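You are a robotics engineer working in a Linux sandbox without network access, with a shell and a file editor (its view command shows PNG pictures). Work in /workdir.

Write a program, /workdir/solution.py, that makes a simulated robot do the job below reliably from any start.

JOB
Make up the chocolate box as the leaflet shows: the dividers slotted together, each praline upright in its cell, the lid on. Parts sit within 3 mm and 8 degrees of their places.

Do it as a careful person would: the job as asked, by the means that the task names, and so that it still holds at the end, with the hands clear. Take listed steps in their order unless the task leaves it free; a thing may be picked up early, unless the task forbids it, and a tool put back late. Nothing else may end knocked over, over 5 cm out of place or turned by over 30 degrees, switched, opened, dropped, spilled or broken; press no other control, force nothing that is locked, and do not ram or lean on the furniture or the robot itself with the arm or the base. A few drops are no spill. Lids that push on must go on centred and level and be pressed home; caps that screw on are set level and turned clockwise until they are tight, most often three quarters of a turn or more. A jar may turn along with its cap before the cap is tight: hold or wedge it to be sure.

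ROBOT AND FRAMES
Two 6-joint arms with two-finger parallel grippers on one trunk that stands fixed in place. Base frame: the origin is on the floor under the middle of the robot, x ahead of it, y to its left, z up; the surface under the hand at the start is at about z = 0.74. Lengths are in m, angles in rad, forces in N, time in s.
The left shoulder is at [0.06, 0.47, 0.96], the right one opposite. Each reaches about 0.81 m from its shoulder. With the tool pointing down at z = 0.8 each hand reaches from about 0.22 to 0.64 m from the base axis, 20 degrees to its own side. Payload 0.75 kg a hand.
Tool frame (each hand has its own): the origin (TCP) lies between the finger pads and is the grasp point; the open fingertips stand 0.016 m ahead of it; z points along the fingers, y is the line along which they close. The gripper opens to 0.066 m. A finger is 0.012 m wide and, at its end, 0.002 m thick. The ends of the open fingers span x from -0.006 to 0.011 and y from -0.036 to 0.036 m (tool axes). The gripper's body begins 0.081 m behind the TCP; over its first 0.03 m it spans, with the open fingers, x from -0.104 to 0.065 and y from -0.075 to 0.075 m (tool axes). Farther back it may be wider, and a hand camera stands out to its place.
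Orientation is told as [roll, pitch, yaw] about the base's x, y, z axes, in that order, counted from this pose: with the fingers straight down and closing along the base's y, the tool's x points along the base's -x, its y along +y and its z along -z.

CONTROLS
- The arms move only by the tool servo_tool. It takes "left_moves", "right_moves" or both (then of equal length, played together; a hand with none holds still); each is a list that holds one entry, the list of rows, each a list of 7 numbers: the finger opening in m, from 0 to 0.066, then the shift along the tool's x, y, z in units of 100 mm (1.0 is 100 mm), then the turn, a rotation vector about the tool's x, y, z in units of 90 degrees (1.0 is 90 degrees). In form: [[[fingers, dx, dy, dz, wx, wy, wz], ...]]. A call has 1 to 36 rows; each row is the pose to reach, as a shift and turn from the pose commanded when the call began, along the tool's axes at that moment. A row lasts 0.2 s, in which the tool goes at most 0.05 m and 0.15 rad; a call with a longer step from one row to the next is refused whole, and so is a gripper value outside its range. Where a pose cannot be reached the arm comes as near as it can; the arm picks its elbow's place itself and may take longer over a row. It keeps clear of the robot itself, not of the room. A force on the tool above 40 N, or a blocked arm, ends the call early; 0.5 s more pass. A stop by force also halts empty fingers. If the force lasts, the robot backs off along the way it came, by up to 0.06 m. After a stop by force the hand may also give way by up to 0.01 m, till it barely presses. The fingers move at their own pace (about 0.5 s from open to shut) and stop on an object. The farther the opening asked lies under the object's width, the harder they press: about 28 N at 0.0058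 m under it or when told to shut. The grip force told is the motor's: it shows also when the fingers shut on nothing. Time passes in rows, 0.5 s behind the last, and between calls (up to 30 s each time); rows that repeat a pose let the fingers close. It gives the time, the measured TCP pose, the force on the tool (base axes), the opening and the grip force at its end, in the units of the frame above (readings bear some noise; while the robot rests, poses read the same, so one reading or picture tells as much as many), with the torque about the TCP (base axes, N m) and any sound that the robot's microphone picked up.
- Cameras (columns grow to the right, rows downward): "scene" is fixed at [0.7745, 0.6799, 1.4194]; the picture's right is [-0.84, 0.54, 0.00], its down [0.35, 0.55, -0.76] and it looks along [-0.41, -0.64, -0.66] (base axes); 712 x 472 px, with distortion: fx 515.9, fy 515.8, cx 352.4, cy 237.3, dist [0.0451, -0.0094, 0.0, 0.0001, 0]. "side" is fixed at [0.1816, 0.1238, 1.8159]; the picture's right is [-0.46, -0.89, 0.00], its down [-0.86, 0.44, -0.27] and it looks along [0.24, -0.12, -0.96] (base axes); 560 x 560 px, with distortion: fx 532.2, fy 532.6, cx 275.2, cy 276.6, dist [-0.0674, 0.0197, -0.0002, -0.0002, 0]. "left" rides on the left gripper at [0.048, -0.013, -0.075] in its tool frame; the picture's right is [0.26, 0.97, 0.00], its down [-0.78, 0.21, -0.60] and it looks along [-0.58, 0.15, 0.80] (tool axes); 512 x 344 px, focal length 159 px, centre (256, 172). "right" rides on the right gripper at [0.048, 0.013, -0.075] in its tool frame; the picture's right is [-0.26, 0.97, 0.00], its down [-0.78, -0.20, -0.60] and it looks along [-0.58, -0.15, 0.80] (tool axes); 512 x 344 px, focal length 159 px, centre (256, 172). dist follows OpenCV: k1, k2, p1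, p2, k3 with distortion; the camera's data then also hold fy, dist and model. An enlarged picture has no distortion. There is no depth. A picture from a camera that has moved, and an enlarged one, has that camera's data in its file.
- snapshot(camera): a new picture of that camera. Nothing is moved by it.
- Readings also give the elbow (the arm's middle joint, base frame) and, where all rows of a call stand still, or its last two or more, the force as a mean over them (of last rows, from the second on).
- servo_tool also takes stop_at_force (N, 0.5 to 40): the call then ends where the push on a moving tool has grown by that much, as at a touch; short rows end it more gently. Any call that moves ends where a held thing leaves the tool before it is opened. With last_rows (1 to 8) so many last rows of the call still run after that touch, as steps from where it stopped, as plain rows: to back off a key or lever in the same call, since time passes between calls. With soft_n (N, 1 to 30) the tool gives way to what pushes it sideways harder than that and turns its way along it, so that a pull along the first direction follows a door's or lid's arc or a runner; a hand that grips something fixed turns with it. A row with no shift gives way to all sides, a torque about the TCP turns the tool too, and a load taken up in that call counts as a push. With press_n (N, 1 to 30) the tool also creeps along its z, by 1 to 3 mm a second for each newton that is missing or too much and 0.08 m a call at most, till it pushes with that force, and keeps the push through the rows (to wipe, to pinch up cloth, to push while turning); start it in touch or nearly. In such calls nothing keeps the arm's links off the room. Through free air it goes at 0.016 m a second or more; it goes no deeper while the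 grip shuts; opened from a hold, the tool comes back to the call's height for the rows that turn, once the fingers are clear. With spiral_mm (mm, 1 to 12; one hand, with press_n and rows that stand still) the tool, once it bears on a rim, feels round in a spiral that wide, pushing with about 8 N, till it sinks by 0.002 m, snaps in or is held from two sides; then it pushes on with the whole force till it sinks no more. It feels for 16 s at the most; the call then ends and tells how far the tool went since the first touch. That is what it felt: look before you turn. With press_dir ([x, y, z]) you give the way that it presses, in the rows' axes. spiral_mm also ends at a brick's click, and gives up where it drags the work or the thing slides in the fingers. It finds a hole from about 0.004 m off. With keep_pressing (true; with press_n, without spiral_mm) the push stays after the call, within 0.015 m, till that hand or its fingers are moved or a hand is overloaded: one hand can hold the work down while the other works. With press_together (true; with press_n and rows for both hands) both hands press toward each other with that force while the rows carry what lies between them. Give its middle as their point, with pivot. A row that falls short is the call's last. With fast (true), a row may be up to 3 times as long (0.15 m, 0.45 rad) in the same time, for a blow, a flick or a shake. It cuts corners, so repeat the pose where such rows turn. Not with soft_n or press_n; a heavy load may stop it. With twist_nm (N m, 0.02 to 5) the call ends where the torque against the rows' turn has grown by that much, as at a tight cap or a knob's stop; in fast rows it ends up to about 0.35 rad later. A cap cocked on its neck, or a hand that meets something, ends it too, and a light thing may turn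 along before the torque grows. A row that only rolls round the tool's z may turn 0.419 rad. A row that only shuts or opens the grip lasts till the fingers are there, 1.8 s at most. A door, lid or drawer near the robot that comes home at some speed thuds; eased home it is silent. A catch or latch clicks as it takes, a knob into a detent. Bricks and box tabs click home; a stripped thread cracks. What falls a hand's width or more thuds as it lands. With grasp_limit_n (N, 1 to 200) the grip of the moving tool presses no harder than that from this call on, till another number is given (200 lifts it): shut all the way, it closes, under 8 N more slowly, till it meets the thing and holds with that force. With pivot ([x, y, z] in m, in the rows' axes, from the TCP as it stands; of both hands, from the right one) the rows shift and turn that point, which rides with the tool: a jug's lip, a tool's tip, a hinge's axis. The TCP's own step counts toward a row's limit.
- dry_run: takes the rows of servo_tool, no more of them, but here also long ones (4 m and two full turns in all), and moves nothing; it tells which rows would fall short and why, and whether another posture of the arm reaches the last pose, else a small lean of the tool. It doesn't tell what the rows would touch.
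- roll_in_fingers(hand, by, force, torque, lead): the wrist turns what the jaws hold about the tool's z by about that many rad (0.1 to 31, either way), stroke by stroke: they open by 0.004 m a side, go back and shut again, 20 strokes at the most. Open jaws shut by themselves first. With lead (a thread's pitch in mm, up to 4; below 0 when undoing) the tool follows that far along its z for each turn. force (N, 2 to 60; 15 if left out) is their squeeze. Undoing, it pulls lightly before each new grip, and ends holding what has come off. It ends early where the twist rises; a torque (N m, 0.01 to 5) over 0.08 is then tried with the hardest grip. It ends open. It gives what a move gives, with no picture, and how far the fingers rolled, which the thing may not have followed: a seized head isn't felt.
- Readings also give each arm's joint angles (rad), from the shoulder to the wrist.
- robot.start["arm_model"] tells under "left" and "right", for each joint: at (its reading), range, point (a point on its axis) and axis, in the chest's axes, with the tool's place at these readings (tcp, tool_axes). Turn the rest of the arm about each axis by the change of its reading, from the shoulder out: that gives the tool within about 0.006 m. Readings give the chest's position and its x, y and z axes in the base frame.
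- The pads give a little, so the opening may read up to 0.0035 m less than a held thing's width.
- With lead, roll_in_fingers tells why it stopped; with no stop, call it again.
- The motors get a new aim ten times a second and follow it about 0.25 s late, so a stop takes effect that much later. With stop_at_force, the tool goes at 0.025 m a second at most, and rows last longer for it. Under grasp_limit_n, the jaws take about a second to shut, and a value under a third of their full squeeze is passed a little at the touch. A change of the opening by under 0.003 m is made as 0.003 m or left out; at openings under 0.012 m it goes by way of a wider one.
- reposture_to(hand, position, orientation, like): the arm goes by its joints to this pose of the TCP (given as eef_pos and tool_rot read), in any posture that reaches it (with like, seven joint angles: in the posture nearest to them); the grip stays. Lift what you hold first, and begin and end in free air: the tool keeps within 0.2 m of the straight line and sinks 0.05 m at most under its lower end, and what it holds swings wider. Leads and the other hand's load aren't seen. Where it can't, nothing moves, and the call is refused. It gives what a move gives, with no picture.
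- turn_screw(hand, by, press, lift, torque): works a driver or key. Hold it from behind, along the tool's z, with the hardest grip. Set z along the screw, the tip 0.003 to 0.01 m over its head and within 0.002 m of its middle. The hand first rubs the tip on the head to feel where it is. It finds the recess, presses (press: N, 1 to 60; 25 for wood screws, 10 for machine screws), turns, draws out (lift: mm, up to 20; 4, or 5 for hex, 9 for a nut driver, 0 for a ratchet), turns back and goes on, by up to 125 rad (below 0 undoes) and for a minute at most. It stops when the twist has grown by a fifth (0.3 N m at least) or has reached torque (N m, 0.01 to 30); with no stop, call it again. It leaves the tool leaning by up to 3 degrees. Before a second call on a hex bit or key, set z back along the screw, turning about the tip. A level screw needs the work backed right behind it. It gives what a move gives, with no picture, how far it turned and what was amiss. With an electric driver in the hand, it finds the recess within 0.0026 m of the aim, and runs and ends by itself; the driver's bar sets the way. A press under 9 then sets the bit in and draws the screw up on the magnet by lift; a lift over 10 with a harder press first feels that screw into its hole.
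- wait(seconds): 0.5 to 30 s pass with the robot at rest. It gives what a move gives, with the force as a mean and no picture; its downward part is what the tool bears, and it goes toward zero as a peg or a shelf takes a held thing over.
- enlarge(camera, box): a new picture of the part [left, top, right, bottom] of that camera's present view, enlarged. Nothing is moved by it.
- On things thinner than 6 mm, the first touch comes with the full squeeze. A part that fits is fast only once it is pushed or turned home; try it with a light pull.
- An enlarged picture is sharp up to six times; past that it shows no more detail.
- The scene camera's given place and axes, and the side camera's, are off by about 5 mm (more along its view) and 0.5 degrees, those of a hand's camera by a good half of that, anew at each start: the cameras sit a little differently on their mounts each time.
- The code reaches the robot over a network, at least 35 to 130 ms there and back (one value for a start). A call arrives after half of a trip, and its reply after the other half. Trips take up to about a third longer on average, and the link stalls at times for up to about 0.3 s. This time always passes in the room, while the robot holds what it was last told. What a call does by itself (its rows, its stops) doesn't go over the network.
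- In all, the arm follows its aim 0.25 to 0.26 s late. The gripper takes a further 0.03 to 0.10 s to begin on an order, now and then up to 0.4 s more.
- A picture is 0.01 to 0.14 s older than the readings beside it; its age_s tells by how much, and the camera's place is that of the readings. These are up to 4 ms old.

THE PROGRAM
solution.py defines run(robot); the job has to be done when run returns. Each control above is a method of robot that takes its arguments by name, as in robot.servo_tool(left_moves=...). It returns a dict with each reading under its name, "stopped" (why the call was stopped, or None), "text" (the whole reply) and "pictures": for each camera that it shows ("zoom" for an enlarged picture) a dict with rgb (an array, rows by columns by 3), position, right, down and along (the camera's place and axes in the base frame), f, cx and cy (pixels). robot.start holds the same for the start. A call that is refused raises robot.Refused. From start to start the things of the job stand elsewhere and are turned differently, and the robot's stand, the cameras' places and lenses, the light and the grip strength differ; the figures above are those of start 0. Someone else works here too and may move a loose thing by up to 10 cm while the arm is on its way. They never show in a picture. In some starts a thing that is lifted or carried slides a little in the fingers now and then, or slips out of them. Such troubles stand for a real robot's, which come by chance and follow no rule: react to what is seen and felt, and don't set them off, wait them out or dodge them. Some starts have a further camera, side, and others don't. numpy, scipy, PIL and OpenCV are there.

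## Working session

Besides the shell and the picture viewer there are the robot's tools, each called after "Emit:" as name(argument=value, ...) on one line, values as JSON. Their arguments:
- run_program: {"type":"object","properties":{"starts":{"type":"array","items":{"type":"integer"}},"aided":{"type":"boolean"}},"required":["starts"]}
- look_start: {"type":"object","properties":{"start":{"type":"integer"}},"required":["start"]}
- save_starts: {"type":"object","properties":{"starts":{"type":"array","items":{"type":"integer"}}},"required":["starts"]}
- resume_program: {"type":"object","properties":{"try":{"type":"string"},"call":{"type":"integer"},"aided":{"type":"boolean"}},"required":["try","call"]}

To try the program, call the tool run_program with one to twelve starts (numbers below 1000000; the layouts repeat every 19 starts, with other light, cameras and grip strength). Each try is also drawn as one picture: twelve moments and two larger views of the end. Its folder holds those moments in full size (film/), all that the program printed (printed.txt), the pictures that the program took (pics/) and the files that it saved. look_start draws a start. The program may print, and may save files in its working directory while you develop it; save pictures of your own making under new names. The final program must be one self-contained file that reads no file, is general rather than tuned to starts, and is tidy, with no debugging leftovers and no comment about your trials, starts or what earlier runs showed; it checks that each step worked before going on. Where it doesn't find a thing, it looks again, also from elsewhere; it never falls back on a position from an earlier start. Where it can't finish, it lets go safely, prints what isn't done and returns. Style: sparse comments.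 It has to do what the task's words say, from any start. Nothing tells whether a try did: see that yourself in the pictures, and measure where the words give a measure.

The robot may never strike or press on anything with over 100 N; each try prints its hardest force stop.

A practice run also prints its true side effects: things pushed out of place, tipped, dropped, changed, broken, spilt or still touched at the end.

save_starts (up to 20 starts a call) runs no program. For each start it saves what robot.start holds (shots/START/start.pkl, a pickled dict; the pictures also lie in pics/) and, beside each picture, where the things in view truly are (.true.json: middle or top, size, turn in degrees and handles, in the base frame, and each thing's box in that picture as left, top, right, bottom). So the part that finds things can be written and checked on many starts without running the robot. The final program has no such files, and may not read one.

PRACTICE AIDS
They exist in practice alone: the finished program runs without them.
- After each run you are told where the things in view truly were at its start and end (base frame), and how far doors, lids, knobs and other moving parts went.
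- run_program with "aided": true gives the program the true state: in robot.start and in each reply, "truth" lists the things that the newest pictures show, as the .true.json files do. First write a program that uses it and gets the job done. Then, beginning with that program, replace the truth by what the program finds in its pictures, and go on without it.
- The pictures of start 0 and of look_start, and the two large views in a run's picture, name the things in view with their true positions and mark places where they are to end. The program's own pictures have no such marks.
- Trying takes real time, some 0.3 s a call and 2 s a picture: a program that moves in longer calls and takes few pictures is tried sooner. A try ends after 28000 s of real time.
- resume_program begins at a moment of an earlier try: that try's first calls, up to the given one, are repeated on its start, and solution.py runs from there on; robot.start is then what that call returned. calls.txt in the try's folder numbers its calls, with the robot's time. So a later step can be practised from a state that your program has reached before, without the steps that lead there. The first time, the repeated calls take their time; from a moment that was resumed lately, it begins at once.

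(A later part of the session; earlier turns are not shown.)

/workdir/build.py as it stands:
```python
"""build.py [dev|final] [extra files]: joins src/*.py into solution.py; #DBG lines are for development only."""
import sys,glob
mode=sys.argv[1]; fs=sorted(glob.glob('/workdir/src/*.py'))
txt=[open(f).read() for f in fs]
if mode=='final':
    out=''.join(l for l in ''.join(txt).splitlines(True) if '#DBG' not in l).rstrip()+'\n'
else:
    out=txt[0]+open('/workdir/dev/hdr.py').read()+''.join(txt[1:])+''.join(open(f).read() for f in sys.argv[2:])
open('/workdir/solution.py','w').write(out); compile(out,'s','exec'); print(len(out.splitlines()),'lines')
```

```bash
cd /workdir; cat src/20_vision.py; sed -n 1,146p src/50_find.py
```

```text
# ---------------------------------------------------------------- pictures and model fitting

RED, GOLD, BLUE, WHITE, DARK, SHINE, MAT, CUP, OTHER = range(1, 10)


def ramp(x, low, high):
    return np.clip((x - low) / (high - low), 0, 1)


def likeness(rgb, stuff):
    """Grows the more a colour looks like this stuff; only differences count for SHINE, WHITE and DARK."""
    log = np.log(rgb + 12.0)
    red, yellow = log[..., 0] - log[..., 1], log[..., 1] - log[..., 2]
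    if stuff == RED:
        return ramp(red, 0.35, 0.8)
    if stuff == GOLD:
        return ramp(yellow, 0.3, 0.6) * ramp(red, 0.85, 0.6)
    if stuff == SHINE:
        return likeness(rgb, GOLD) + 1.5 * log[..., 1]
    if stuff == BLUE:
        return ramp(yellow, -0.15, -0.45)
    if stuff == MAT:
        return ramp(red + 0.5 * yellow, 0.14, 0.02) * ramp(rgb.max(-1), 45, 70)
    if stuff == CUP:
        brown = np.maximum(ramp(red - 0.8 * yellow, 0.02, 0.14), ramp(rgb.max(-1), 32, 20))
        return brown * ramp(red, 0.85, 0.6) * ramp(yellow, -0.2, -0.08) * ramp(rgb.max(-1), 125, 95)
    if stuff == WHITE:
        return 1.5 * log.min(-1)
    return -1.2 * log.max(-1)


class View:
    def __init__(self, picture):
        self.rgb = picture["rgb"].astype(np.float32)
        axes = np.array([picture["right"], picture["down"], picture["along"]]).T
        self.pose = Pose(picture["position"], Rotation.from_matrix(axes).as_matrix())
        self.f = picture["f"]
        self.centre = np.array([picture["cx"], picture["cy"]]) - 0.5
        self.dist = picture.get("dist", (0, 0))
        self.size = np.array(self.rgb.shape[1::-1])
        self.hidden = np.zeros(self.rgb.shape[:2], np.uint8)

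    def depth(self, points):
        return (np.asarray(points) - self.pose.p) @ self.pose.R[:, 2]

    def project(self, points):
        q = self.pose.inv @ points
        x = q[..., :2] / np.maximum(q[..., 2:], 2 * MM)
        if self.dist[0]:
            r = np.minimum((x * x).sum(-1, keepdims=True), 1.5)
            x = x * (1 + self.dist[0] * r + self.dist[1] * r * r)
        return x * self.f + self.centre

    def rays(self, pixels):
        x = (np.asarray(pixels) - self.centre) / self.f
        return np.concatenate([x, np.ones_like(x[..., :1])], -1) @ self.pose.R.T

    def colours(self, pixels):
        u = np.asarray(pixels, np.float32)
        return cv2.remap(self.rgb, u[..., 0], u[..., 1], cv2.INTER_LINEAR, borderMode=cv2.BORDER_REPLICATE)

    def shows(self, pixels, margin=2):
        inside = (pixels >= margin).all(-1) & (pixels <= self.size - 1 - margin).all(-1)
        u = np.clip(np.round(pixels), 0, self.size - 1).astype(int)
        return inside & (self.hidden[u[..., 1], u[..., 0]] == 0)

    def paint(self, mask, points, value=1):
        outline = cv2.convexHull(np.round(np.clip(self.project(points), -2e4, 2e4) * 8).astype(np.int32))
        cv2.fillConvexPoly(mask, outline, value, cv2.LINE_8, 3)


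class Part:
    """A convex solid of one stuff, from its corners in mm."""

    def __init__(self, corners, stuff):
        hull = ConvexHull(np.array(corners, float) * MM)
        self.stuff, self.corners = stuff, hull.points[hull.vertices]
        _, first, face = np.unique(hull.equations.round(6) + 0.0, axis=0, return_index=True, return_inverse=True)
        face = face.ravel()
        self.planes = hull.equations[first]
        edges = [(np.delete(hull.simplices[i], k), face[i], face[j])
                 for i, row in enumerate(hull.neighbors) for k, j in enumerate(row) if face[i] < face[j]]
        self.edges = hull.points[np.array([e[0] for e in edges])]
        self.sides = np.array([e[1:] for e in edges])

    def outline(self, eye, step):
        """Points on the edges that bound the solid as seen from eye, and their directions."""
        front = self.planes[:, :3] @ eye + self.planes[:, 3] > 0
        edges = self.edges[front[self.sides[:, 0]] != front[self.sides[:, 1]]]
        along = edges[:, 1] - edges[:, 0]
        length = np.linalg.norm(along, axis=1)
        count = np.maximum(np.where(length > 1.5 * MM, 2, 1), np.round(length / step)).astype(int)
        which = np.repeat(np.arange(len(edges)), count)
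        share = (np.arange(len(which)) - (np.cumsum(count) - count)[which] + 0.5) / count[which]
        return edges[which, 0] + along[which] * share[:, None], (along / length[:, None])[which]

    def hit(self, eye, rays):
        speed = rays @ self.planes[:, :3].T
        t = -(self.planes[:, :3] @ eye + self.planes[:, 3]) / np.where(speed == 0, 1e-12, speed)
        enter, leave = np.where(speed < 0, t, -np.inf).max(1), np.where(speed < 0, np.inf, t).min(1)
        return np.where((enter < leave) & (enter > 0), enter, np.inf)


def cast(bodies, eye, rays):
    depth, stuff = np.full(len(rays), np.inf), np.zeros(len(rays), int)
    for shape, pose in bodies:
        local_eye, local_rays = pose.inv @ eye, rays @ pose.R
        for part in shape:
            t = part.hit(local_eye, local_rays)
            stuff[t < depth] = part.stuff
            depth = np.minimum(depth, t)
    return depth, stuff


def contour(view, shape, pose, stuff, step, others=()):
    """Visible border of a stuff: model points, pixels, outward normals, depths."""
    found = [part.outline(pose.inv @ view.pose.p, step) for part in shape if stuff != SHINE or part.stuff == SHINE]
    points, along = np.vstack([f[0] for f in found]), np.vstack([f[1] for f in found])
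    pixels, depth = view.project(pose @ points), view.depth(pose @ points)
    tangent = view.project(pose @ (points + along * 1e-4)) - pixels
    length = np.linalg.norm(tangent, axis=1)
    keep = (depth > 0.02) & (length * depth > 0.1e-4 * view.f) & view.shows(pixels, 3)
    points, pixels, depth = points[keep], pixels[keep], depth[keep]
    normal = tangent[keep][:, ::-1] * [-1, 1] / length[keep, None]
    aside = normal * (3e-5 * view.f / depth)[:, None]
    bodies = [(shape, pose), *others]
    (t0, s0), (t1, s1) = (cast(bodies, view.pose.p, view.rays(pixels + k * aside)) for k in (-1, 1))
    if stuff == GOLD:
        s0, s1 = np.where(s0 == SHINE, GOLD, s0), np.where(s1 == SHINE, GOLD, s1)
    keep = ((s0 == stuff) != (s1 == stuff)) & (np.minimum(t0, t1) > depth - 1.2 * MM)
    normal = np.where((s0 == stuff)[:, None], normal, -normal)
    return points[keep], pixels[keep], normal[keep], depth[keep]


def find_edges(view, pixels, normal, stuff, reach):
    """Where, along each normal and within reach pixels, the stuff ends."""
    m = 4
    x = np.arange(-2 * int(reach + 4), 2 * int(reach + 4) + 1) * 0.5
    line = pixels[:, None] + x[None, :, None] * normal[:, None]
    tangent = (normal[:, ::-1] * [-1, 1])[:, None]
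    rgb = sum(view.colours(line + k * tangent) for k in (-1, 0, 1)) / 3
    like = likeness(rgb, stuff)

    def at(values, k):
        return values[:, m + 1 + k:len(x) - m - 1 + k]

    drop = np.minimum(np.maximum(at(like, -m), at(like, -2)) - at(like, m), 1)
    slope = np.linalg.norm(at(rgb, 1) - at(rgb, -1), axis=-1)
    score = np.where(drop > 0.3, drop * np.sqrt(slope), 0) * np.exp(-0.5 * (at(x[None], 0) / reach) ** 2)
    best = score.argmax(1) + m + 1
    window = rgb[np.arange(len(rgb))[:, None], best[:, None] + np.arange(-m - 1, m + 2)]
    rise = (window * (window[:, -2] - window[:, 1])[:, None]).sum(-1)
    rise = rise[:, 2:] - rise[:, :-2]
    rise = np.maximum(rise - 0.35 * rise.max(1, keepdims=True), 0)
    offset = x[best] + (rise * np.arange(-m, m + 1) * 0.5).sum(1) / (rise.sum(1) + 1e-6)
    edge = pixels + offset[:, None] * normal
    return edge, (score.max(1) > 0.8) & view.shows(edge + 2 * normal) & view.shows(edge - 2 * normal)


class Fit:
    """Pose of a shape that best explains its borders in the views.

    sigma: how far (m, rad, in the shape's axes) it may lie from the guess; reach: search widths in mm."""

    def __init__(self, views, shape, guess, stuffs, sigma, reach=(4, 2, 1), step=2 * MM, others=()):
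        self.pose, self.share, self.count, self.info = guess, 0.0, 0, np.zeros((6, 6))
        stiff = 1 / np.array(sigma) ** 2
        for width in reach:
            self.marks, expected = [], 0
            for view in views:
                for stuff in stuffs:
                    points, pixels, normal, depth = contour(view, shape, self.pose, stuff, step, others)
                    if len(points):
                        wide = max(2.0, width * MM * view.f / np.median(depth))
                        edge, ok = find_edges(view, pixels, normal, stuff, wide)
                        self.marks.append((view, points[ok], edge[ok], normal[ok]))
                        expected += len(points)
            if sum(len(mark[1]) for mark in self.marks) < 8:
                return
            for k in range(7):
                slopes, miss, noise = self.misses()
                scale = np.maximum(1.5 * noise, 0.6 * width * MM * 0.7 ** k)
                weight = 0.25 / (noise * (1 + (miss / scale) ** 2)) ** 2
                self.info = slopes.T @ (slopes * weight[:, None])
                pull = slopes.T @ (weight * miss) + stiff * (self.pose.inv @ guess).vector
                self.pose = self.pose @ moved(np.linalg.solve(self.info + np.diag(stiff), pull))
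        self.count = int((np.abs(miss) < 3 * noise).sum())
        self.share = self.count / expected

    @staticmethod
    def best(views, shape, guesses, *args, **options):
        return max((Fit(views, shape, guess, *args, **options) for guess in guesses), key=lambda fit: fit.count * fit.share ** 2)

    def misses(self):
        slopes, miss, noise = [], [], []
        for view, points, edge, normal in self.marks:
            q = view.pose.inv @ (self.pose @ points)
            pixel = q[:, 2] / view.f
            out = np.c_[normal, -(normal * q[:, :2]).sum(1) / q[:, 2]] @ view.pose.R.T @ self.pose.R
            slopes.append(np.c_[out, np.cross(points, out)])
            miss.append(((edge - view.project(self.pose @ points)) * normal).sum(1) * pixel)
            noise.append(np.hypot(0.3 * pixel, 0.12 * MM))
        return np.vstack(slopes), np.concatenate(miss), np.concatenate(noise)


# ---------------------------------------------------------------- finding things on the table

CELL = 2 * MM
GRID = np.dstack(np.meshgrid(np.arange(0.16, 0.78, CELL), np.arange(-0.68, 0.76, CELL), indexing="ij"))
STANDING = (0.02, 0.02, 0.5 * MM, 0.003, 0.003, 0.2)
FREE = (0.02, 0.02, 0.02, 0.08, 0.08, 0.2)


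def rectified(view, z):
    """The picture as seen from above at height z, and how much each cell of it counts."""
    points = np.dstack([GRID, np.full(GRID.shape[:2], z)])
    pixels, depth = view.project(points), view.depth(points)
    steep = (view.pose.p[2] - z) / np.linalg.norm(points - view.pose.p, axis=-1)
    detail = np.minimum(view.f * CELL / np.maximum(depth, 0.05), 1.5)
    return view.colours(pixels), view.shows(pixels) * (depth > 0.05) * (steep > 0.4) * detail ** 2 * steep ** 3


def overhead(views, z, *measures):
    totals, weights = np.zeros((len(measures), *GRID.shape[:2])), 1e-3
    for view in views:
        rgb, weight = rectified(view, z)
        for total, measure in zip(totals, measures):
            total += weight * (measure(rgb) if callable(measure) else likeness(rgb, measure))
        weights = weights + weight
    return (totals / weights).astype(np.float32)


def footprint(pose, length, width):
    local = (GRID - pose.p[:2]) @ pose.R[:2, :2]
    return (np.abs(local) < np.array([length, width]) * MM / 2).all(-1)


def matches(score, z, count, apart, yaws=np.arange(0, 180, 5) * DEG):
    """Best places of a pattern; score gets a function that averages a map over a zone of the pattern."""
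    x, y = np.meshgrid(*[np.arange(-55, 56) * CELL / MM] * 2, indexing="ij")
    best, best_yaw = np.full(GRID.shape[:2], -9.0), np.zeros(GRID.shape[:2])
    for yaw in yaws:
        u, v = np.abs(x * np.cos(yaw) + y * np.sin(yaw)), np.abs(y * np.cos(yaw) - x * np.sin(yaw))

        def mean(layer, zone):
            mask = zone(u, v).astype(np.float32)
            return cv2.filter2D(layer, -1, mask / mask.sum(), borderType=cv2.BORDER_CONSTANT)

        mean.yaw = yaw
        value = score(mean)
        best_yaw[value > best] = yaw
        best = np.maximum(best, value)
    found = []
    for _ in range(count):
        at = np.unravel_index(best.argmax(), best.shape)
        found.append((float(best[at]), flat(*GRID[at], z, best_yaw[at])))
        best[np.linalg.norm(GRID - GRID[at], axis=-1) < apart] = -9
    return found


def border(length, width, inner, outer):
    def zone(u, v):
        beyond = np.maximum(u - length / 2, v - width / 2)
        return (beyond > inner) & (beyond < outer)
    return zone


def ribbon(u, v):
    return (u < 80) & (v < 7)


def box_candidates(views, packed=False):
    red, gold = overhead(views, TABLE + RIM / 2, RED, GOLD)

    def score(mean):
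        value = mean(red, border(163, 83, -5, 3)) - mean(red, border(163, 83, 15, 25))
        return value if packed else value - mean(red + gold, lambda u, v: (u < 55) & (v < 15))

    return [pose for value, pose in matches(score, TABLE, 3, 0.06) if value > 0.2]


def lid_candidates(views):
    red, gold = overhead(views, BOARD + LID_HEIGHT, RED, GOLD)

    def score(mean):
        return np.minimum(mean(gold, ribbon) - mean(gold, lambda u, v: (u < 80) & (v > 22) & (v < 38)),
                          2 * (mean(red, border(168, 88, -4, 1)) - mean(red, border(168, 88, 15, 25))))

    return [pose for value, pose in matches(score, BOARD, 2, 0.06) if value > 0.2]


def divider_candidates(views, length, clear):
    gold, mat = overhead(views, BOARD + DIVIDER_HEIGHT - MM, GOLD, MAT)
    gold = ramp(gold, 0.04, 0.2) * clear

    def beside(u, v):
        return (u < length / 2) & (v > 15) & (v < 22)

    def score(mean):
        def strip(low, high):
            return mean(gold, lambda u, v: (u >= low) & (u < high) & (v < 2.1))

        along = np.min([strip(k * length / 6, (k + 1) * length / 6) for k in range(3)], 0)
        return (along - strip(length / 2 + 3, length / 2 + 13) - mean(gold, beside)) * ramp(mean(mat, beside), 0.1, 0.4)

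    log('div',[(round(v,2),(p.p[:2]*1e3).astype(int).tolist()) for v,p in matches(score, BOARD, 2 if length>100 else 5, 0.04, np.arange(0, 180, 3) * DEG)])  #DBG
    return [pose for value, pose in matches(score, BOARD, 3, 0.04, np.arange(0, 180, 3) * DEG) if value > 0.55]


def oddness(rgb):
    """How much a place differs from the ground around it."""
    ground = cv2.medianBlur(rgb.astype(np.uint8), 31) + 12.0
    change = np.log((rgb + 12.0) / ground)
    tint = np.linalg.norm(change - change.mean(-1, keepdims=True), axis=-1)
    return np.maximum.reduce([ramp(tint, 0.15, 0.3), ramp(change.mean(-1), -0.45, -0.75), ramp(change[..., 2], 0.1, 0.3)])


def praline_candidates(views, clear):
    odd = overhead(views, TABLE + 0.018, oddness)[0]

    def score(mean):
        return (mean(odd, lambda u, v: np.hypot(u, v) < 12) - 1.5 * mean(odd, lambda u, v: np.abs(np.hypot(u, v) - 21) < 2)) * clear

    return [pose.p for value, pose in matches(score, TABLE + 0.014, 14, 0.022, [0]) if value > 0.3]


def ground_marks(views):
    """Where the mats lie, and what the leaflet covers: it is lighter and less yellow than the wood around it."""
    grey, green, blue = overhead(views, BOARD, MAT, lambda rgb: rgb[..., 1], lambda rgb: rgb[..., 2])
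    wood = ((grey < 0.1) & (green > 30) & (GRID[..., 0] > 0.35)).astype(np.float32)
    green, blue = (light * cv2.GaussianBlur(wood, (0, 0), 35) / (cv2.GaussianBlur(wood * light, (0, 0), 35) + 1e-6) for light in (green, blue))
    paper = cv2.morphologyEx(((green > 1.08) & (blue > 1.1 * green)).astype(np.uint8), cv2.MORPH_OPEN, np.ones((3, 3)))
    _, labels, sizes, _ = cv2.connectedComponentsWithStats(paper * (GRID[..., 0] > 0.56))
    leaflet = (labels > 0) & (sizes[labels, cv2.CC_STAT_WIDTH] * CELL > 0.15) & np.isin(labels, labels[GRID[..., 0] > 0.68])
    return cv2.morphologyEx((grey > 0.5).astype(np.uint8), cv2.MORPH_OPEN, np.ones((7, 7))) > 0, np.maximum.accumulate(leaflet)


def table_front(views):
    """How far each place lies behind the table's front edge."""
    colours = np.log(np.dstack(overhead(views, TABLE, *[lambda rgb, k=k: rgb[..., k] for k in range(3)])) + 12)
    jump = np.linalg.norm(colours[3:] - colours[:-3], axis=-1)
    columns = np.flatnonzero(np.abs(GRID[0, :, 1]) < 0.6)
    slopes, rows = np.arange(-4, 5) * 0.01, np.arange(10, 100)
    shifts = np.round(slopes[:, None] * GRID[0, columns, 1] / CELL).astype(int)
    score = np.percentile(jump[np.maximum(rows[:, None, None] + shifts, 0), columns], 35, axis=-1)
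    last = np.flatnonzero(score.max(1) > 0.3 * score.max())[-1]
    score[:max(last - 3, 0)] = 0
    row, slope = np.unravel_index(score.argmax(), score.shape)
    return GRID[..., 0] - GRID[rows[row] + 2, 0, 0] - slopes[slope] * GRID[..., 1]
```

```bash
cd /workdir; cp -r src src_v6; python3 build.py dev; wc -l solution.py; cat dev/st.py
```

```text
2151 lines
2151 solution.py
import sys,glob,re,numpy as np
np.set_printoptions(precision=2,suppress=True,linewidth=200)
A=[]
for f in sorted(glob.glob(f'/workdir/runs/{sys.argv[1]}_*/log.txt')):
    L=open(f).read().splitlines(); num=lambda s:[float(x) for x in re.findall(r'-?\d+\.?\d*',s)]
    out=[]
    for i,l in enumerate(L):
        if l.startswith('PACK'): pack=l
        if l.startswith('  release'): rel=num(l)
        if l.startswith('  opened'): op=num(l)
        if 'LANDED' in l and 'TRUE' in l and 'None' not in l:
            n=num(l); 
            if n[5]>.3: A.append([n[0],*n[2:4],*n[7:9],n[5],rel[0],*rel[1:3],*op[1:3],*num(pack)[-2:]]); out.append('%.1f'%np.hypot(*n[7:9])); S=n[10:]
    chk=[l.split()[-1] for l in L if l.startswith(' CHECK 157')]; seats=[l.split()[1] for l in L if l.startswith('  seat')]
    lid=[l for l in L if l.startswith('LID')]
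    print(f.split('/')[-2],'long',*chk,'| seats',''.join(seats),'| pral',*out,'| shorts',S if out else '','| stops',sum(l.startswith('STOP') for l in L),'| lid',sum('hooked' in l for l in L),lid and lid[-1][4:52])
A=np.array(A); np.save('/tmp/A.npy',A)
print(len(A),'true sd',A[:,3:5].std(0),'mean',A[:,3:5].mean(0),'seen sd',A[:,1:3].std(0),'seen-true sd',(A[:,1:3]-A[:,3:5]).std(0))
print('release sd',A[:,7:9].std(0),'opened sd',A[:,9:11].std(0),'seen-opened',(A[:,1:3]-A[:,9:11]).std(0),'seen-release',(A[:,1:3]-A[:,7:9]).std(0))
for c in (1,2,3,4): m=A[:,0]==c; print(c,'true rms',np.sqrt((A[m,3:5]**2).mean()),'seen-true',np.sqrt(((A[m,1:3]-A[m,3:5])**2).mean()),'share',np.percentile(A[m,5],[0,50]))
```

Emit:
run_program(starts=[84,85,86,87,88,89,90,91,92,93,94,95])

```text
start 84: the program ran to its end; ended at 757 s after 618 calls; force stops 0; side effects: none; picture: runs/027_start84/film.png
truly, at the start (base frame, m): chocolate box middle [0.507, 0.097, 0.755], turned -91.0 degrees; long divider middle [0.558, 0.419, 0.756], turned -80.0 degrees; short divider middle [0.475, 0.486, 0.756], turned -80.0 degrees; short divider middle [0.495, 0.368, 0.756], turned -80.0 degrees; short divider middle [0.433, 0.347, 0.756], turned -80.0 degrees; red praline middle [0.596, -0.018, 0.754], turned 32.0 degrees; gold praline middle [0.523, -0.171, 0.756], turned 20.0 degrees; blue praline middle [0.292, -0.057, 0.757], turned 137.0 degrees; white praline middle [0.322, -0.097, 0.756], turned -87.0 degrees; blue praline middle [0.568, -0.212, 0.757], turned 167.0 degrees; white praline middle [0.325, -0.231, 0.756], turned 178.0 degrees; gold praline middle [0.366, -0.046, 0.756], turned -95.0 degrees; red praline middle [0.393, -0.205, 0.756], turned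 65.0 degrees; chocolate box lid middle [0.364, 0.331, 0.765], turned 91.0 degrees; chocolate box parts board middle [0.453, -0.169, 0.743], turned -83.0 degrees; chocolate box parts board middle [0.441, 0.42, 0.746], turned -80.0 degrees
truly, at the end (base frame, m): chocolate box middle [0.362, 0.059, 0.755], turned -30.0 degrees; long divider middle [0.361, 0.06, 0.753], turned -30.0 degrees; short divider middle [0.362, 0.06, 0.754], turned 60.0 degrees; short divider middle [0.327, 0.08, 0.754], turned 59.0 degrees; short divider middle [0.396, 0.04, 0.753], turned 60.0 degrees; red praline middle [0.404, 0.011, 0.753], turned 7.0 degrees; gold praline middle [0.369, 0.032, 0.753], turned 49.0 degrees; blue praline middle [0.388, 0.067, 0.754], turned 122.0 degrees; white praline middle [0.334, 0.052, 0.753], turned -87.0 degrees; blue praline middle [0.299, 0.071, 0.754], turned -133.0 degrees; white praline middle [0.424, 0.047, 0.753], turned -167.0 degrees; gold praline middle [0.355, 0.086, 0.753], turned -96.0 degrees; red praline middle [0.32, 0.108, 0.753], turned 94.0 degrees; chocolate box lid middle [0.362, 0.059, 0.776], turned 150.0 degrees; chocolate box parts board middle [0.436, 0.419, 0.746], turned -81.0 degrees; chocolate box parts board middle [0.453, -0.169, 0.743], turned -83.0 degrees
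The chocolate box is made up.

start 85: the program ran to its end; ended at 753 s after 640 calls; force stops 0; side effects: none; picture: runs/027_start85/film.png
truly, at the start (base frame, m): chocolate box middle [0.505, 0.096, 0.755], turned 133.0 degrees; long divider middle [0.573, 0.339, 0.756], turned -91.0 degrees; short divider middle [0.504, 0.42, 0.756], turned -91.0 degrees; short divider middle [0.502, 0.3, 0.756], turned -91.0 degrees; short divider middle [0.437, 0.291, 0.756], turned -91.0 degrees; red praline middle [0.464, -0.34, 0.756], turned 32.0 degrees; gold praline middle [0.513, -0.177, 0.756], turned -78.0 degrees; blue praline middle [0.577, -0.276, 0.757], turned -1.0 degrees; white praline middle [0.381, -0.178, 0.756], turned 135.0 degrees; blue praline middle [0.415, -0.28, 0.757], turned -95.0 degrees; white praline middle [0.293, -0.08, 0.756], turned -100.0 degrees; gold praline middle [0.48, -0.126, 0.756], turned 30.0 degrees; red praline middle [0.517, -0.251, 0.756], turned 105.0 degrees; chocolate box lid middle [0.338, 0.328, 0.765], turned -91.0 degrees; chocolate box parts board middle [0.439, -0.205, 0.743], turned -88.0 degrees
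truly, at the end (base frame, m): chocolate box middle [0.311, 0.031, 0.755], turned 88.0 degrees; long divider middle [0.311, 0.03, 0.753], turned -93.0 degrees; short divider middle [0.311, 0.03, 0.753], turned 178.0 degrees; short divider middle [0.309, -0.01, 0.753], turned 179.0 degrees; short divider middle [0.313, 0.07, 0.753], turned 178.0 degrees; red praline middle [0.333, 0.091, 0.753], turned 75.0 degrees; gold praline middle [0.333, 0.052, 0.753], turned -65.0 degrees; blue praline middle [0.294, 0.091, 0.754], turned 88.0 degrees; white praline middle [0.331, -0.03, 0.753], turned 134.0 degrees; blue praline middle [0.331, 0.01, 0.754], turned -83.0 degrees; white praline middle [0.294, 0.05, 0.753], turned -147.0 degrees; gold praline middle [0.292, 0.01, 0.753], turned 29.0 degrees; red praline middle [0.291, -0.028, 0.753], turned 118.0 degrees; chocolate box lid middle [0.311, 0.031, 0.776], turned -92.0 degrees; chocolate box parts board middle [0.452, 0.362, 0.746], turned -91.0 degrees; chocolate box parts board middle [0.439, -0.205, 0.743], turned -88.0 degrees
The chocolate box is made up.

start 86: the program ran to its end; ended at 981 s after 736 calls; force stops 0; side effects: none; picture: runs/027_start86/film.png
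truly, at the start (base frame, m): chocolate box middle [0.496, 0.033, 0.755], turned 158.0 degrees; long divider middle [0.563, 0.32, 0.756], turned -90.0 degrees; short divider middle [0.493, 0.4, 0.756], turned -90.0 degrees; short divider middle [0.493, 0.28, 0.756], turned -90.0 degrees; short divider middle [0.428, 0.27, 0.756], turned -90.0 degrees; red praline middle [0.357, -0.128, 0.756], turned -83.0 degrees; gold praline middle [0.494, -0.342, 0.756], turned 117.0 degrees; blue praline middle [0.259, -0.131, 0.75], turned 100.0 degrees; white praline middle [0.294, -0.336, 0.756], turned 144.0 degrees; blue praline middle [0.454, -0.073, 0.75], turned 12.0 degrees; white praline middle [0.441, -0.372, 0.756], turned 130.0 degrees; gold praline middle [0.407, -0.294, 0.756], turned 79.0 degrees; red praline middle [0.574, -0.185, 0.756], turned -117.0 degrees; chocolate box lid middle [0.359, 0.414, 0.765], turned 73.0 degrees; chocolate box parts board middle [0.439, -0.243, 0.743], turned -89.0 degrees; chocolate box parts board middle [0.448, 0.34, 0.746], turned -90.0 degrees
truly, at the end (base frame, m): chocolate box middle [0.311, 0.024, 0.755], turned 89.0 degrees; long divider middle [0.311, 0.024, 0.754], turned -91.0 degrees; short divider middle [0.311, 0.024, 0.753], turned 179.0 degrees; short divider middle [0.312, 0.064, 0.753], turned 179.0 degrees; short divider middle [0.31, -0.016, 0.753], turned 179.0 degrees; red praline middle [0.332, 0.082, 0.753], turned -69.0 degrees; gold praline middle [0.291, 0.003, 0.753], turned 148.0 degrees; blue praline middle [0.291, 0.084, 0.754], turned -150.0 degrees; white praline middle [0.33, -0.036, 0.753], turned 158.0 degrees; blue praline middle [0.33, 0.003, 0.754], turned 165.0 degrees; white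 praline middle [0.292, 0.043, 0.753], turned 145.0 degrees; gold praline middle [0.331, 0.044, 0.753], turned 93.0 degrees; red praline middle [0.291, -0.035, 0.753], turned -100.0 degrees; chocolate box lid middle [0.311, 0.023, 0.776], turned -91.0 degrees; chocolate box parts board middle [0.442, 0.34, 0.746], turned -91.0 degrees; chocolate box parts board middle [0.439, -0.243, 0.743], turned -89.0 degrees
The chocolate box is made up.

start 87: the program ran to its end; ended at 741 s after 606 calls; force stops 0; side effects: none; picture: runs/027_start87/film.png
truly, at the start (base frame, m): chocolate box middle [0.428, 0.139, 0.755], turned -126.0 degrees; long divider middle [0.517, 0.431, 0.756], turned -79.0 degrees; short divider middle [0.433, 0.496, 0.756], turned -79.0 degrees; short divider middle [0.455, 0.378, 0.756], turned -79.0 degrees; short divider middle [0.393, 0.356, 0.756], turned -79.0 degrees; red praline middle [0.558, 0.011, 0.754], turned -88.0 degrees; gold praline middle [0.312, -0.265, 0.756], turned -143.0 degrees; blue praline middle [0.399, -0.248, 0.757], turned 4.0 degrees; white praline middle [0.31, -0.035, 0.756], turned 141.0 degrees; blue praline middle [0.363, -0.205, 0.757], turned -176.0 degrees; white praline middle [0.473, -0.224, 0.756], turned -6.0 degrees; gold praline middle [0.472, -0.013, 0.756], turned 63.0 degrees; red praline middle [0.274, -0.144, 0.756], turned 13.0 degrees; chocolate box lid middle [0.303, 0.51, 0.765], turned 91.0 degrees; chocolate box parts board middle [0.407, -0.141, 0.743], turned -88.0 degrees
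truly, at the end (base frame, m): chocolate box middle [0.306, 0.08, 0.755], turned 150.0 degrees; long divider middle [0.306, 0.08, 0.753], turned -30.0 degrees; short divider middle [0.306, 0.08, 0.754], turned 60.0 degrees; short divider middle [0.341, 0.06, 0.754], turned 61.0 degrees; short divider middle [0.271, 0.1, 0.753], turned 60.0 degrees; red praline middle [0.349, 0.032, 0.753], turned -90.0 degrees; gold praline middle [0.297, 0.108, 0.753], turned -127.0 degrees; blue praline middle [0.244, 0.091, 0.754], turned 95.0 degrees; white praline middle [0.279, 0.073, 0.753], turned 171.0 degrees; blue praline middle [0.333, 0.087, 0.754], turned -162.0 degrees; white praline middle [0.369, 0.067, 0.753], turned 9.0 degrees; gold praline middle [0.313, 0.053, 0.753], turned 78.0 degrees; red praline middle [0.264, 0.126, 0.753], turned 28.0 degrees; chocolate box lid middle [0.306, 0.081, 0.776], turned -30.0 degrees; chocolate box parts board middle [0.398, 0.428, 0.746], turned -79.0 degrees; chocolate box parts board middle [0.407, -0.141, 0.743], turned -88.0 degrees
The chocolate box is made up.

start 88: the program ran to its end; ended at 829 s after 718 calls; force stops 0; side effects: none; picture: runs/027_start88/film.png
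truly, at the start (base frame, m): chocolate box middle [0.456, 0.142, 0.755], turned 141.0 degrees; long divider middle [0.567, 0.371, 0.756], turned -90.0 degrees; short divider middle [0.497, 0.452, 0.756], turned -90.0 degrees; short divider middle [0.496, 0.332, 0.756], turned -90.0 degrees; short divider middle [0.431, 0.322, 0.756], turned -90.0 degrees; red praline middle [0.39, -0.163, 0.756], turned 112.0 degrees; gold praline middle [0.607, -0.146, 0.752], turned 84.0 degrees; blue praline middle [0.508, -0.042, 0.757], turned 135.0 degrees; white praline middle [0.409, -0.325, 0.752], turned -66.0 degrees; blue praline middle [0.394, -0.087, 0.757], turned -176.0 degrees; white praline middle [0.548, -0.232, 0.756], turned 88.0 degrees; gold praline middle [0.481, -0.282, 0.756], turned 4.0 degrees; red praline middle [0.531, -0.087, 0.756], turned 53.0 degrees; chocolate box lid middle [0.354, 0.393, 0.765], turned -90.0 degrees; chocolate box parts board middle [0.436, -0.155, 0.743], turned -92.0 degrees; chocolate box parts board middle [0.452, 0.392, 0.746], turned -90.0 degrees
truly, at the end (base frame, m): chocolate box middle [0.364, 0.068, 0.755], turned 150.0 degrees; long divider middle [0.365, 0.068, 0.753], turned -30.0 degrees; short divider middle [0.364, 0.068, 0.753], turned 60.0 degrees; short divider middle [0.33, 0.088, 0.753], turned 57.0 degrees; short divider middle [0.399, 0.047, 0.753], turned 60.0 degrees; red praline middle [0.324, 0.116, 0.753], turned 143.0 degrees; gold praline middle [0.371, 0.041, 0.753], turned -120.0 degrees; blue praline middle [0.302, 0.08, 0.754], turned -179.0 degrees; white praline middle [0.337, 0.062, 0.753], turned 74.0 degrees; blue praline middle [0.392, 0.075, 0.754], turned -161.0 degrees;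 white praline middle [0.426, 0.055, 0.753], turned 103.0 degrees; gold praline middle [0.358, 0.096, 0.753], turned 33.0 degrees; red praline middle [0.406, 0.021, 0.753], turned 39.0 degrees; chocolate box lid middle [0.364, 0.067, 0.776], turned -30.0 degrees; chocolate box parts board middle [0.448, 0.392, 0.746], turned -91.0 degrees; chocolate box parts board middle [0.436, -0.155, 0.743], turned -92.0 degrees
The chocolate box is made up.

start 89: the program ran to its end; ended at 740 s after 604 calls; force stops 0; side effects: none; picture: runs/027_start89/film.png
truly, at the start (base frame, m): chocolate box middle [0.482, 0.147, 0.755], turned 25.0 degrees; long divider middle [0.575, 0.392, 0.756], turned -90.0 degrees; short divider middle [0.505, 0.472, 0.756], turned -90.0 degrees; short divider middle [0.505, 0.352, 0.756], turned -90.0 degrees; short divider middle [0.439, 0.342, 0.756], turned -90.0 degrees; red praline middle [0.604, -0.107, 0.754], turned -56.0 degrees; gold praline middle [0.555, -0.226, 0.756], turned 55.0 degrees; blue praline middle [0.299, -0.034, 0.757], turned 84.0 degrees; white praline middle [0.443, -0.068, 0.756], turned -75.0 degrees; blue praline middle [0.429, -0.226, 0.757], turned 112.0 degrees; white praline middle [0.506, -0.07, 0.756], turned 106.0 degrees; gold praline middle [0.338, -0.261, 0.756], turned -3.0 degrees; red praline middle [0.453, -0.284, 0.756], turned -46.0 degrees; chocolate box lid middle [0.383, 0.506, 0.765], turned 72.0 degrees; chocolate box parts board middle [0.446, -0.156, 0.743], turned -91.0 degrees; chocolate box parts board middle [0.46, 0.412, 0.746], turned -90.0 degrees
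truly, at the end (base frame, m): chocolate box middle [0.363, 0.069, 0.755], turned -30.0 degrees; long divider middle [0.364, 0.069, 0.753], turned -30.0 degrees; short divider middle [0.364, 0.069, 0.753], turned -119.0 degrees; short divider middle [0.399, 0.049, 0.753], turned 60.0 degrees; short divider middle [0.329, 0.089, 0.754], turned 60.0 degrees; red praline middle [0.406, 0.022, 0.753], turned -43.0 degrees; gold praline middle [0.371, 0.042, 0.753], turned 86.0 degrees; blue praline middle [0.301, 0.081, 0.754], turned 100.0 degrees; white praline middle [0.425, 0.058, 0.753], turned -74.0 degrees; blue praline middle [0.39, 0.077, 0.754], turned 142.0 degrees; white praline middle [0.336, 0.062, 0.753], turned 122.0 degrees; gold praline middle [0.356, 0.096, 0.753], turned 42.0 degrees; red praline middle [0.32, 0.115, 0.753], turned 14.0 degrees; chocolate box lid middle [0.363, 0.069, 0.776], turned -30.0 degrees; chocolate box parts board middle [0.456, 0.412, 0.746], turned -90.0 degrees; chocolate box parts board middle [0.446, -0.156, 0.743], turned -91.0 degrees
The chocolate box is made up.

start 90: the program ran to its end; ended at 864 s after 691 calls; force stops 0; side effects: none; picture: runs/027_start90/film.png
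truly, at the start (base frame, m): chocolate box middle [0.506, 0.0, 0.755], turned 168.0 degrees; long divider middle [0.562, 0.222, 0.756], turned -90.0 degrees; short divider middle [0.491, 0.301, 0.756], turned -90.0 degrees; short divider middle [0.492, 0.181, 0.756], turned -90.0 degrees; short divider middle [0.427, 0.171, 0.756], turned -90.0 degrees; red praline middle [0.3, -0.305, 0.754], turned 68.0 degrees; gold praline middle [0.547, -0.299, 0.756], turned 96.0 degrees; blue praline middle [0.496, -0.467, 0.757], turned -166.0 degrees; white praline middle [0.579, -0.218, 0.756], turned 145.0 degrees; blue praline middle [0.448, -0.289, 0.757], turned -24.0 degrees; white praline middle [0.461, -0.397, 0.756], turned 42.0 degrees; gold praline middle [0.301, -0.25, 0.753], turned -170.0 degrees; red praline middle [0.337, -0.192, 0.756], turned 91.0 degrees; chocolate box lid middle [0.411, 0.367, 0.765], turned 84.0 degrees; chocolate box parts board middle [0.459, -0.332, 0.743], turned -91.0 degrees; chocolate box parts board middle [0.446, 0.241, 0.746], turned -90.0 degrees
truly, at the end (base frame, m): chocolate box middle [0.328, -0.004, 0.755], turned 90.0 degrees; long divider middle [0.328, -0.004, 0.753], turned -90.0 degrees; short divider middle [0.328, -0.044, 0.753], turned 179.0 degrees; short divider middle [0.328, -0.004, 0.753], turned -180.0 degrees; short divider middle [0.328, 0.036, 0.753], turned -180.0 degrees; red praline middle [0.308, -0.066, 0.753], turned 95.0 degrees; gold praline middle [0.348, 0.017, 0.753], turned 125.0 degrees; blue praline middle [0.307, 0.057, 0.754], turned -136.0 degrees; white praline middle [0.308, 0.017, 0.753], turned -112.0 degrees; blue praline middle [0.347, -0.024, 0.754], turned -9.0 degrees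; white praline middle [0.348, -0.064, 0.753], turned 71.0 degrees; gold praline middle [0.308, -0.024, 0.753], turned -126.0 degrees; red praline middle [0.347, 0.057, 0.753], turned 91.0 degrees; chocolate box lid middle [0.327, -0.003, 0.776], turned 90.0 degrees; chocolate box parts board middle [0.459, -0.332, 0.743], turned -91.0 degrees; chocolate box parts board middle [0.449, 0.241, 0.746], turned -90.0 degrees
The chocolate box is made up.

start 91: the program ran to its end; ended at 809 s after 698 calls; force stops 0; side effects: none; picture: runs/027_start91/film.png
truly, at the start (base frame, m): chocolate box middle [0.475, 0.146, 0.755], turned -54.0 degrees; long divider middle [0.563, 0.42, 0.756], turned -90.0 degrees; short divider middle [0.493, 0.5, 0.756], turned -90.0 degrees; short divider middle [0.493, 0.38, 0.756], turned -90.0 degrees; short divider middle [0.428, 0.37, 0.756], turned -90.0 degrees; red praline middle [0.454, -0.141, 0.756], turned -175.0 degrees; gold praline middle [0.516, -0.061, 0.756], turned -81.0 degrees; blue praline middle [0.473, -0.265, 0.757], turned 0.0 degrees; white praline middle [0.429, -0.269, 0.756], turned -166.0 degrees; blue praline middle [0.345, -0.084, 0.757], turned -169.0 degrees; white praline middle [0.567, -0.067, 0.756], turned -76.0 degrees; gold praline middle [0.314, 0.015, 0.752], turned 179.0 degrees; red praline middle [0.411, 0.004, 0.754], turned -44.0 degrees; chocolate box lid middle [0.35, 0.44, 0.765], turned -90.0 degrees; chocolate box parts board middle [0.429, -0.145, 0.743], turned -91.0 degrees; chocolate box parts board middle [0.448, 0.44, 0.746], turned -90.0 degrees
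truly, at the end (base frame, m): chocolate box middle [0.346, 0.091, 0.755], turned -44.0 degrees; long divider middle [0.346, 0.091, 0.753], turned -44.0 degrees; short divider middle [0.346, 0.091, 0.754], turned -135.0 degrees; short divider middle [0.317, 0.119, 0.753], turned 47.0 degrees; short divider middle [0.374, 0.063, 0.754], turned 47.0 degrees; red praline middle [0.316, 0.147, 0.753], turned -145.0 degrees; gold praline middle [0.345, 0.119, 0.753], turned -50.0 degrees; blue praline middle [0.373, 0.091, 0.754], turned 16.0 degrees; white praline middle [0.404, 0.064, 0.753], turned -150.0 degrees; blue praline middle [0.289, 0.12, 0.754], turned -139.0 degrees; white praline middle [0.317, 0.091, 0.753], turned -69.0 degrees; gold praline middle [0.347, 0.064, 0.753], turned 136.0 degrees; red praline middle [0.375, 0.035, 0.753], turned -120.0 degrees; chocolate box lid middle [0.345, 0.091, 0.776], turned -44.0 degrees; chocolate box parts board middle [0.447, 0.44, 0.746], turned -90.0 degrees; chocolate box parts board middle [0.429, -0.145, 0.743], turned -91.0 degrees
The chocolate box is made up.

start 92: the program ran to its end; ended at 756 s after 645 calls; force stops 0; side effects: none; picture: runs/027_start92/film.png
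truly, at the start (base frame, m): chocolate box middle [0.522, 0.086, 0.755], turned 147.0 degrees; long divider middle [0.55, 0.314, 0.756], turned -99.0 degrees; short divider middle [0.494, 0.404, 0.756], turned -99.0 degrees; short divider middle [0.475, 0.285, 0.756], turned -99.0 degrees; short divider middle [0.409, 0.285, 0.756], turned -99.0 degrees; red praline middle [0.496, -0.109, 0.756], turned -31.0 degrees; gold praline middle [0.403, -0.293, 0.756], turned 30.0 degrees; blue praline middle [0.426, -0.34, 0.757], turned -130.0 degrees; white praline middle [0.308, -0.102, 0.756], turned -29.0 degrees; blue praline middle [0.448, -0.207, 0.757], turned 30.0 degrees; white praline middle [0.52, -0.225, 0.756], turned -176.0 degrees; gold praline middle [0.528, -0.271, 0.756], turned 79.0 degrees; red praline middle [0.574, -0.297, 0.756], turned 78.0 degrees; chocolate box lid middle [0.382, 0.475, 0.765], turned -135.0 degrees; chocolate box parts board middle [0.455, -0.225, 0.743], turned -87.0 degrees
truly, at the end (base frame, m): chocolate box middle [0.308, 0.028, 0.755], turned 89.0 degrees; long divider middle [0.307, 0.029, 0.754], turned -91.0 degrees; short divider middle [0.307, 0.028, 0.753], turned -1.0 degrees; short divider middle [0.308, 0.068, 0.753], turned 179.0 degrees; short divider middle [0.307, -0.011, 0.753], turned 180.0 degrees; red praline middle [0.288, -0.032, 0.753], turned -31.0 degrees; gold praline middle [0.33, 0.048, 0.753], turned 43.0 degrees; blue praline middle [0.328, 0.008, 0.754], turned -102.0 degrees; white praline middle [0.328, -0.031, 0.753], turned -45.0 degrees; blue praline middle [0.291, 0.089, 0.754], turned 105.0 degrees; white praline middle [0.292, 0.05, 0.753], turned -171.0 degrees; gold praline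 middle [0.29, 0.007, 0.753], turned 94.0 degrees; red praline middle [0.33, 0.087, 0.753], turned 121.0 degrees; chocolate box lid middle [0.308, 0.028, 0.776], turned 89.0 degrees; chocolate box parts board middle [0.44, 0.351, 0.746], turned -99.0 degrees; chocolate box parts board middle [0.455, -0.225, 0.743], turned -87.0 degrees
The chocolate box is made up.

start 93: the program ran to its end; ended at 693 s after 575 calls; force stops 0; side effects: none; picture: runs/027_start93/film.png
truly, at the start (base frame, m): chocolate box middle [0.468, 0.045, 0.755], turned -76.0 degrees; long divider middle [0.515, 0.274, 0.756], turned -90.0 degrees; short divider middle [0.444, 0.354, 0.756], turned -90.0 degrees; short divider middle [0.445, 0.234, 0.756], turned -90.0 degrees; short divider middle [0.381, 0.223, 0.756], turned -90.0 degrees; red praline middle [0.391, -0.405, 0.756], turned -91.0 degrees; gold praline middle [0.355, -0.149, 0.756], turned 134.0 degrees; blue praline middle [0.391, -0.323, 0.757], turned 24.0 degrees; white praline middle [0.269, -0.178, 0.756], turned -49.0 degrees; blue praline middle [0.501, -0.304, 0.757], turned -111.0 degrees; white praline middle [0.466, -0.378, 0.756], turned -84.0 degrees; gold praline middle [0.522, -0.177, 0.756], turned -111.0 degrees; red praline middle [0.454, -0.214, 0.756], turned -31.0 degrees; chocolate box lid middle [0.373, 0.399, 0.765], turned 83.0 degrees; chocolate box parts board middle [0.396, -0.278, 0.743], turned -93.0 degrees; chocolate box parts board middle [0.4, 0.293, 0.746], turned -90.0 degrees
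truly, at the end (base frame, m): chocolate box middle [0.295, 0.029, 0.755], turned -68.0 degrees; long divider middle [0.296, 0.029, 0.753], turned -68.0 degrees; short divider middle [0.281, 0.066, 0.753], turned 22.0 degrees; short divider middle [0.295, 0.029, 0.753], turned 22.0 degrees; red praline middle [0.292, 0.092, 0.753], turned -24.0 degrees; gold praline middle [0.307, 0.055, 0.753], turned 156.0 degrees; blue praline middle [0.322, 0.017, 0.754], turned 47.0 degrees; white praline middle [0.337, -0.02, 0.753], turned -41.0 degrees; blue praline middle [0.255, 0.077, 0.754], turned -15.0 degrees; white praline middle [0.27, 0.041, 0.753], turned -34.0 degrees; gold praline middle [0.284, 0.002, 0.753], turned -118.0 degrees; red praline middle [0.3, -0.035, 0.753], turned 6.0 degrees; chocolate box lid middle [0.296, 0.03, 0.776], turned 112.0 degrees; chocolate box parts board middle [0.399, 0.294, 0.746], turned -89.0 degrees; chocolate box parts board middle [0.396, -0.278, 0.743], turned -93.0 degrees
The chocolate box is made up.

start 94: the program ran to its end; ended at 856 s after 686 calls; force stops 0; side effects: none; picture: runs/027_start94/film.png
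truly, at the start (base frame, m): chocolate box middle [0.489, 0.162, 0.755], turned 78.0 degrees; long divider middle [0.556, 0.43, 0.756], turned -89.0 degrees; short divider middle [0.485, 0.509, 0.756], turned -89.0 degrees; short divider middle [0.487, 0.389, 0.756], turned -89.0 degrees; short divider middle [0.422, 0.378, 0.756], turned -89.0 degrees; red praline middle [0.383, -0.045, 0.756], turned 37.0 degrees; gold praline middle [0.434, -0.232, 0.756], turned 74.0 degrees; blue praline middle [0.53, -0.025, 0.757], turned 117.0 degrees; white praline middle [0.469, -0.029, 0.756], turned -58.0 degrees; blue praline middle [0.322, 0.029, 0.75], turned -91.0 degrees; white praline middle [0.333, -0.275, 0.756], turned 135.0 degrees; gold praline middle [0.557, -0.154, 0.756], turned -17.0 degrees; red praline middle [0.443, 0.01, 0.75], turned 117.0 degrees; chocolate box lid middle [0.34, 0.374, 0.765], turned -101.0 degrees; chocolate box parts board middle [0.423, -0.144, 0.743], turned -91.0 degrees; chocolate box parts board middle [0.441, 0.448, 0.746], turned -89.0 degrees
truly, at the end (base frame, m): chocolate box middle [0.357, 0.089, 0.755], turned 149.0 degrees; long divider middle [0.356, 0.089, 0.753], turned -32.0 degrees; short divider middle [0.322, 0.11, 0.753], turned -120.0 degrees; short divider middle [0.356, 0.089, 0.753], turned 58.0 degrees; short divider middle [0.39, 0.068, 0.753], turned 58.0 degrees; red praline middle [0.315, 0.138, 0.753], turned 53.0 degrees; gold praline middle [0.35, 0.119, 0.753], turned 105.0 degrees; blue praline middle [0.384, 0.095, 0.754], turned 133.0 degrees; white praline middle [0.329, 0.085, 0.753], turned -36.0 degrees; blue praline middle [0.295, 0.103, 0.754], turned 104.0 degrees; white praline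 middle [0.419, 0.076, 0.753], turned 120.0 degrees; gold praline middle [0.363, 0.063, 0.753], turned 13.0 degrees; red praline middle [0.396, 0.042, 0.753], turned 88.0 degrees; chocolate box lid middle [0.357, 0.088, 0.776], turned -31.0 degrees; chocolate box parts board middle [0.439, 0.448, 0.746], turned -89.0 degrees; chocolate box parts board middle [0.423, -0.145, 0.743], turned -92.0 degrees
The chocolate box is made up.

start 95: the program ran to its end; ended at 784 s after 639 calls; force stops 0; side effects: none; picture: runs/027_start95/film.png
truly, at the start (base frame, m): chocolate box middle [0.457, 0.015, 0.755], turned -112.0 degrees; long divider middle [0.558, 0.288, 0.756], turned -102.0 degrees; short divider middle [0.506, 0.38, 0.756], turned -102.0 degrees; short divider middle [0.481, 0.263, 0.756], turned -102.0 degrees; short divider middle [0.416, 0.267, 0.756], turned -102.0 degrees; red praline middle [0.374, -0.179, 0.756], turned -118.0 degrees; gold praline middle [0.29, -0.15, 0.753], turned -178.0 degrees; blue praline middle [0.31, -0.216, 0.757], turned -153.0 degrees; white praline middle [0.507, -0.338, 0.756], turned 77.0 degrees; blue praline middle [0.583, -0.22, 0.757], turned -34.0 degrees; white praline middle [0.521, -0.279, 0.756], turned 93.0 degrees; gold praline middle [0.326, -0.328, 0.756], turned 179.0 degrees; red praline middle [0.418, -0.289, 0.756], turned 136.0 degrees; chocolate box lid middle [0.354, 0.351, 0.765], turned -102.0 degrees; chocolate box parts board middle [0.456, -0.265, 0.743], turned -77.0 degrees; chocolate box parts board middle [0.45, 0.331, 0.746], turned -102.0 degrees
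truly, at the end (base frame, m): chocolate box middle [0.309, 0.037, 0.755], turned -90.0 degrees; long divider middle [0.309, 0.036, 0.753], turned -90.0 degrees; short divider middle [0.309, 0.037, 0.754], turned 0.0 degrees; short divider middle [0.308, 0.077, 0.754], turned -179.0 degrees; short divider middle [0.308, -0.004, 0.753], turned 180.0 degrees; red praline middle [0.288, -0.025, 0.753], turned -118.0 degrees; gold praline middle [0.289, 0.017, 0.753], turned 120.0 degrees; blue praline middle [0.328, 0.017, 0.754], turned -151.0 degrees; white praline middle [0.329, -0.023, 0.753], turned 108.0 degrees; blue praline middle [0.289, 0.097, 0.754], turned 42.0 degrees; white praline middle [0.289, 0.056, 0.753], turned 107.0 degrees; gold praline middle [0.328, 0.057, 0.753], turned -172.0 degrees; red praline middle [0.328, 0.096, 0.753], turned 166.0 degrees; chocolate box lid middle [0.308, 0.037, 0.776], turned -90.0 degrees; chocolate box parts board middle [0.445, 0.332, 0.746], turned -102.0 degrees; chocolate box parts board middle [0.456, -0.265, 0.743], turned -77.0 degrees
The chocolate box is made up.
```

```bash
cd /workdir; ls runs/027_start92 runs/027_start92/film; ls runs/027_start92/pics | tail -3; grep -h -E "LANDED" runs/027_start92/log.txt | cut -c1-80; grep -c -E "^STOP" runs/027_*/log.txt | tr '\n' ' '; tail -3 runs/027_start92/calls.txt | cut -c1-200
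```

```text
runs/027_start92:
calls.txt
film
film.png
log.txt
pics
printed.txt
solution.py
z.pkl

runs/027_start92/film:
00_0s.png
01_20s.png
02_62s.png
03_88s.png
04_144s.png
05_183s.png
06_255s.png
07_316s.png
08_433s.png
09_534s.png
10_694s.png
11_756s.png
691_zoom.png
692_zoom.json
692_zoom.png
  LANDED 1 129 [-0.99  0.37  0.1 ] 0.67 64 
  LANDED 2 134 [ 0.36 -0.16  0.08] 0.71 67 
  LANDED 3 139 [-0.36  0.75  0.06] 0.31 35 
  LANDED 4 144 [1.11 1.09 0.16] 0.78 69 
  LANDED 3 149 [ 2.34 -0.09  0.11] 0.46 46 
  LANDED 4 154 [ 1.32 -1.5   0.23] 0.84 77 
  LANDED 2 159 [-1.47 -1.33  0.07] 0.75 66 
  LANDED 1 164 [0.02 0.07 0.08] 0.76 82 
runs/027_start84/log.txt:0 runs/027_start85/log.txt:0 runs/027_start86/log.txt:1 runs/027_start87/log.txt:0 runs/027_start88/log.txt:0 runs/027_start89/log.txt:0 runs/027_start90/log.txt:1 runs/027_start91/log.txt:0 runs/027_start92/log.txt:0 runs/027_start93/log.txt:0 runs/027_start94/log.txt:1 runs/027_start95/log.txt:0 643 748.9 s enlarge
644 752.8 s servo_tool
645 755.9 s servo_tool
```

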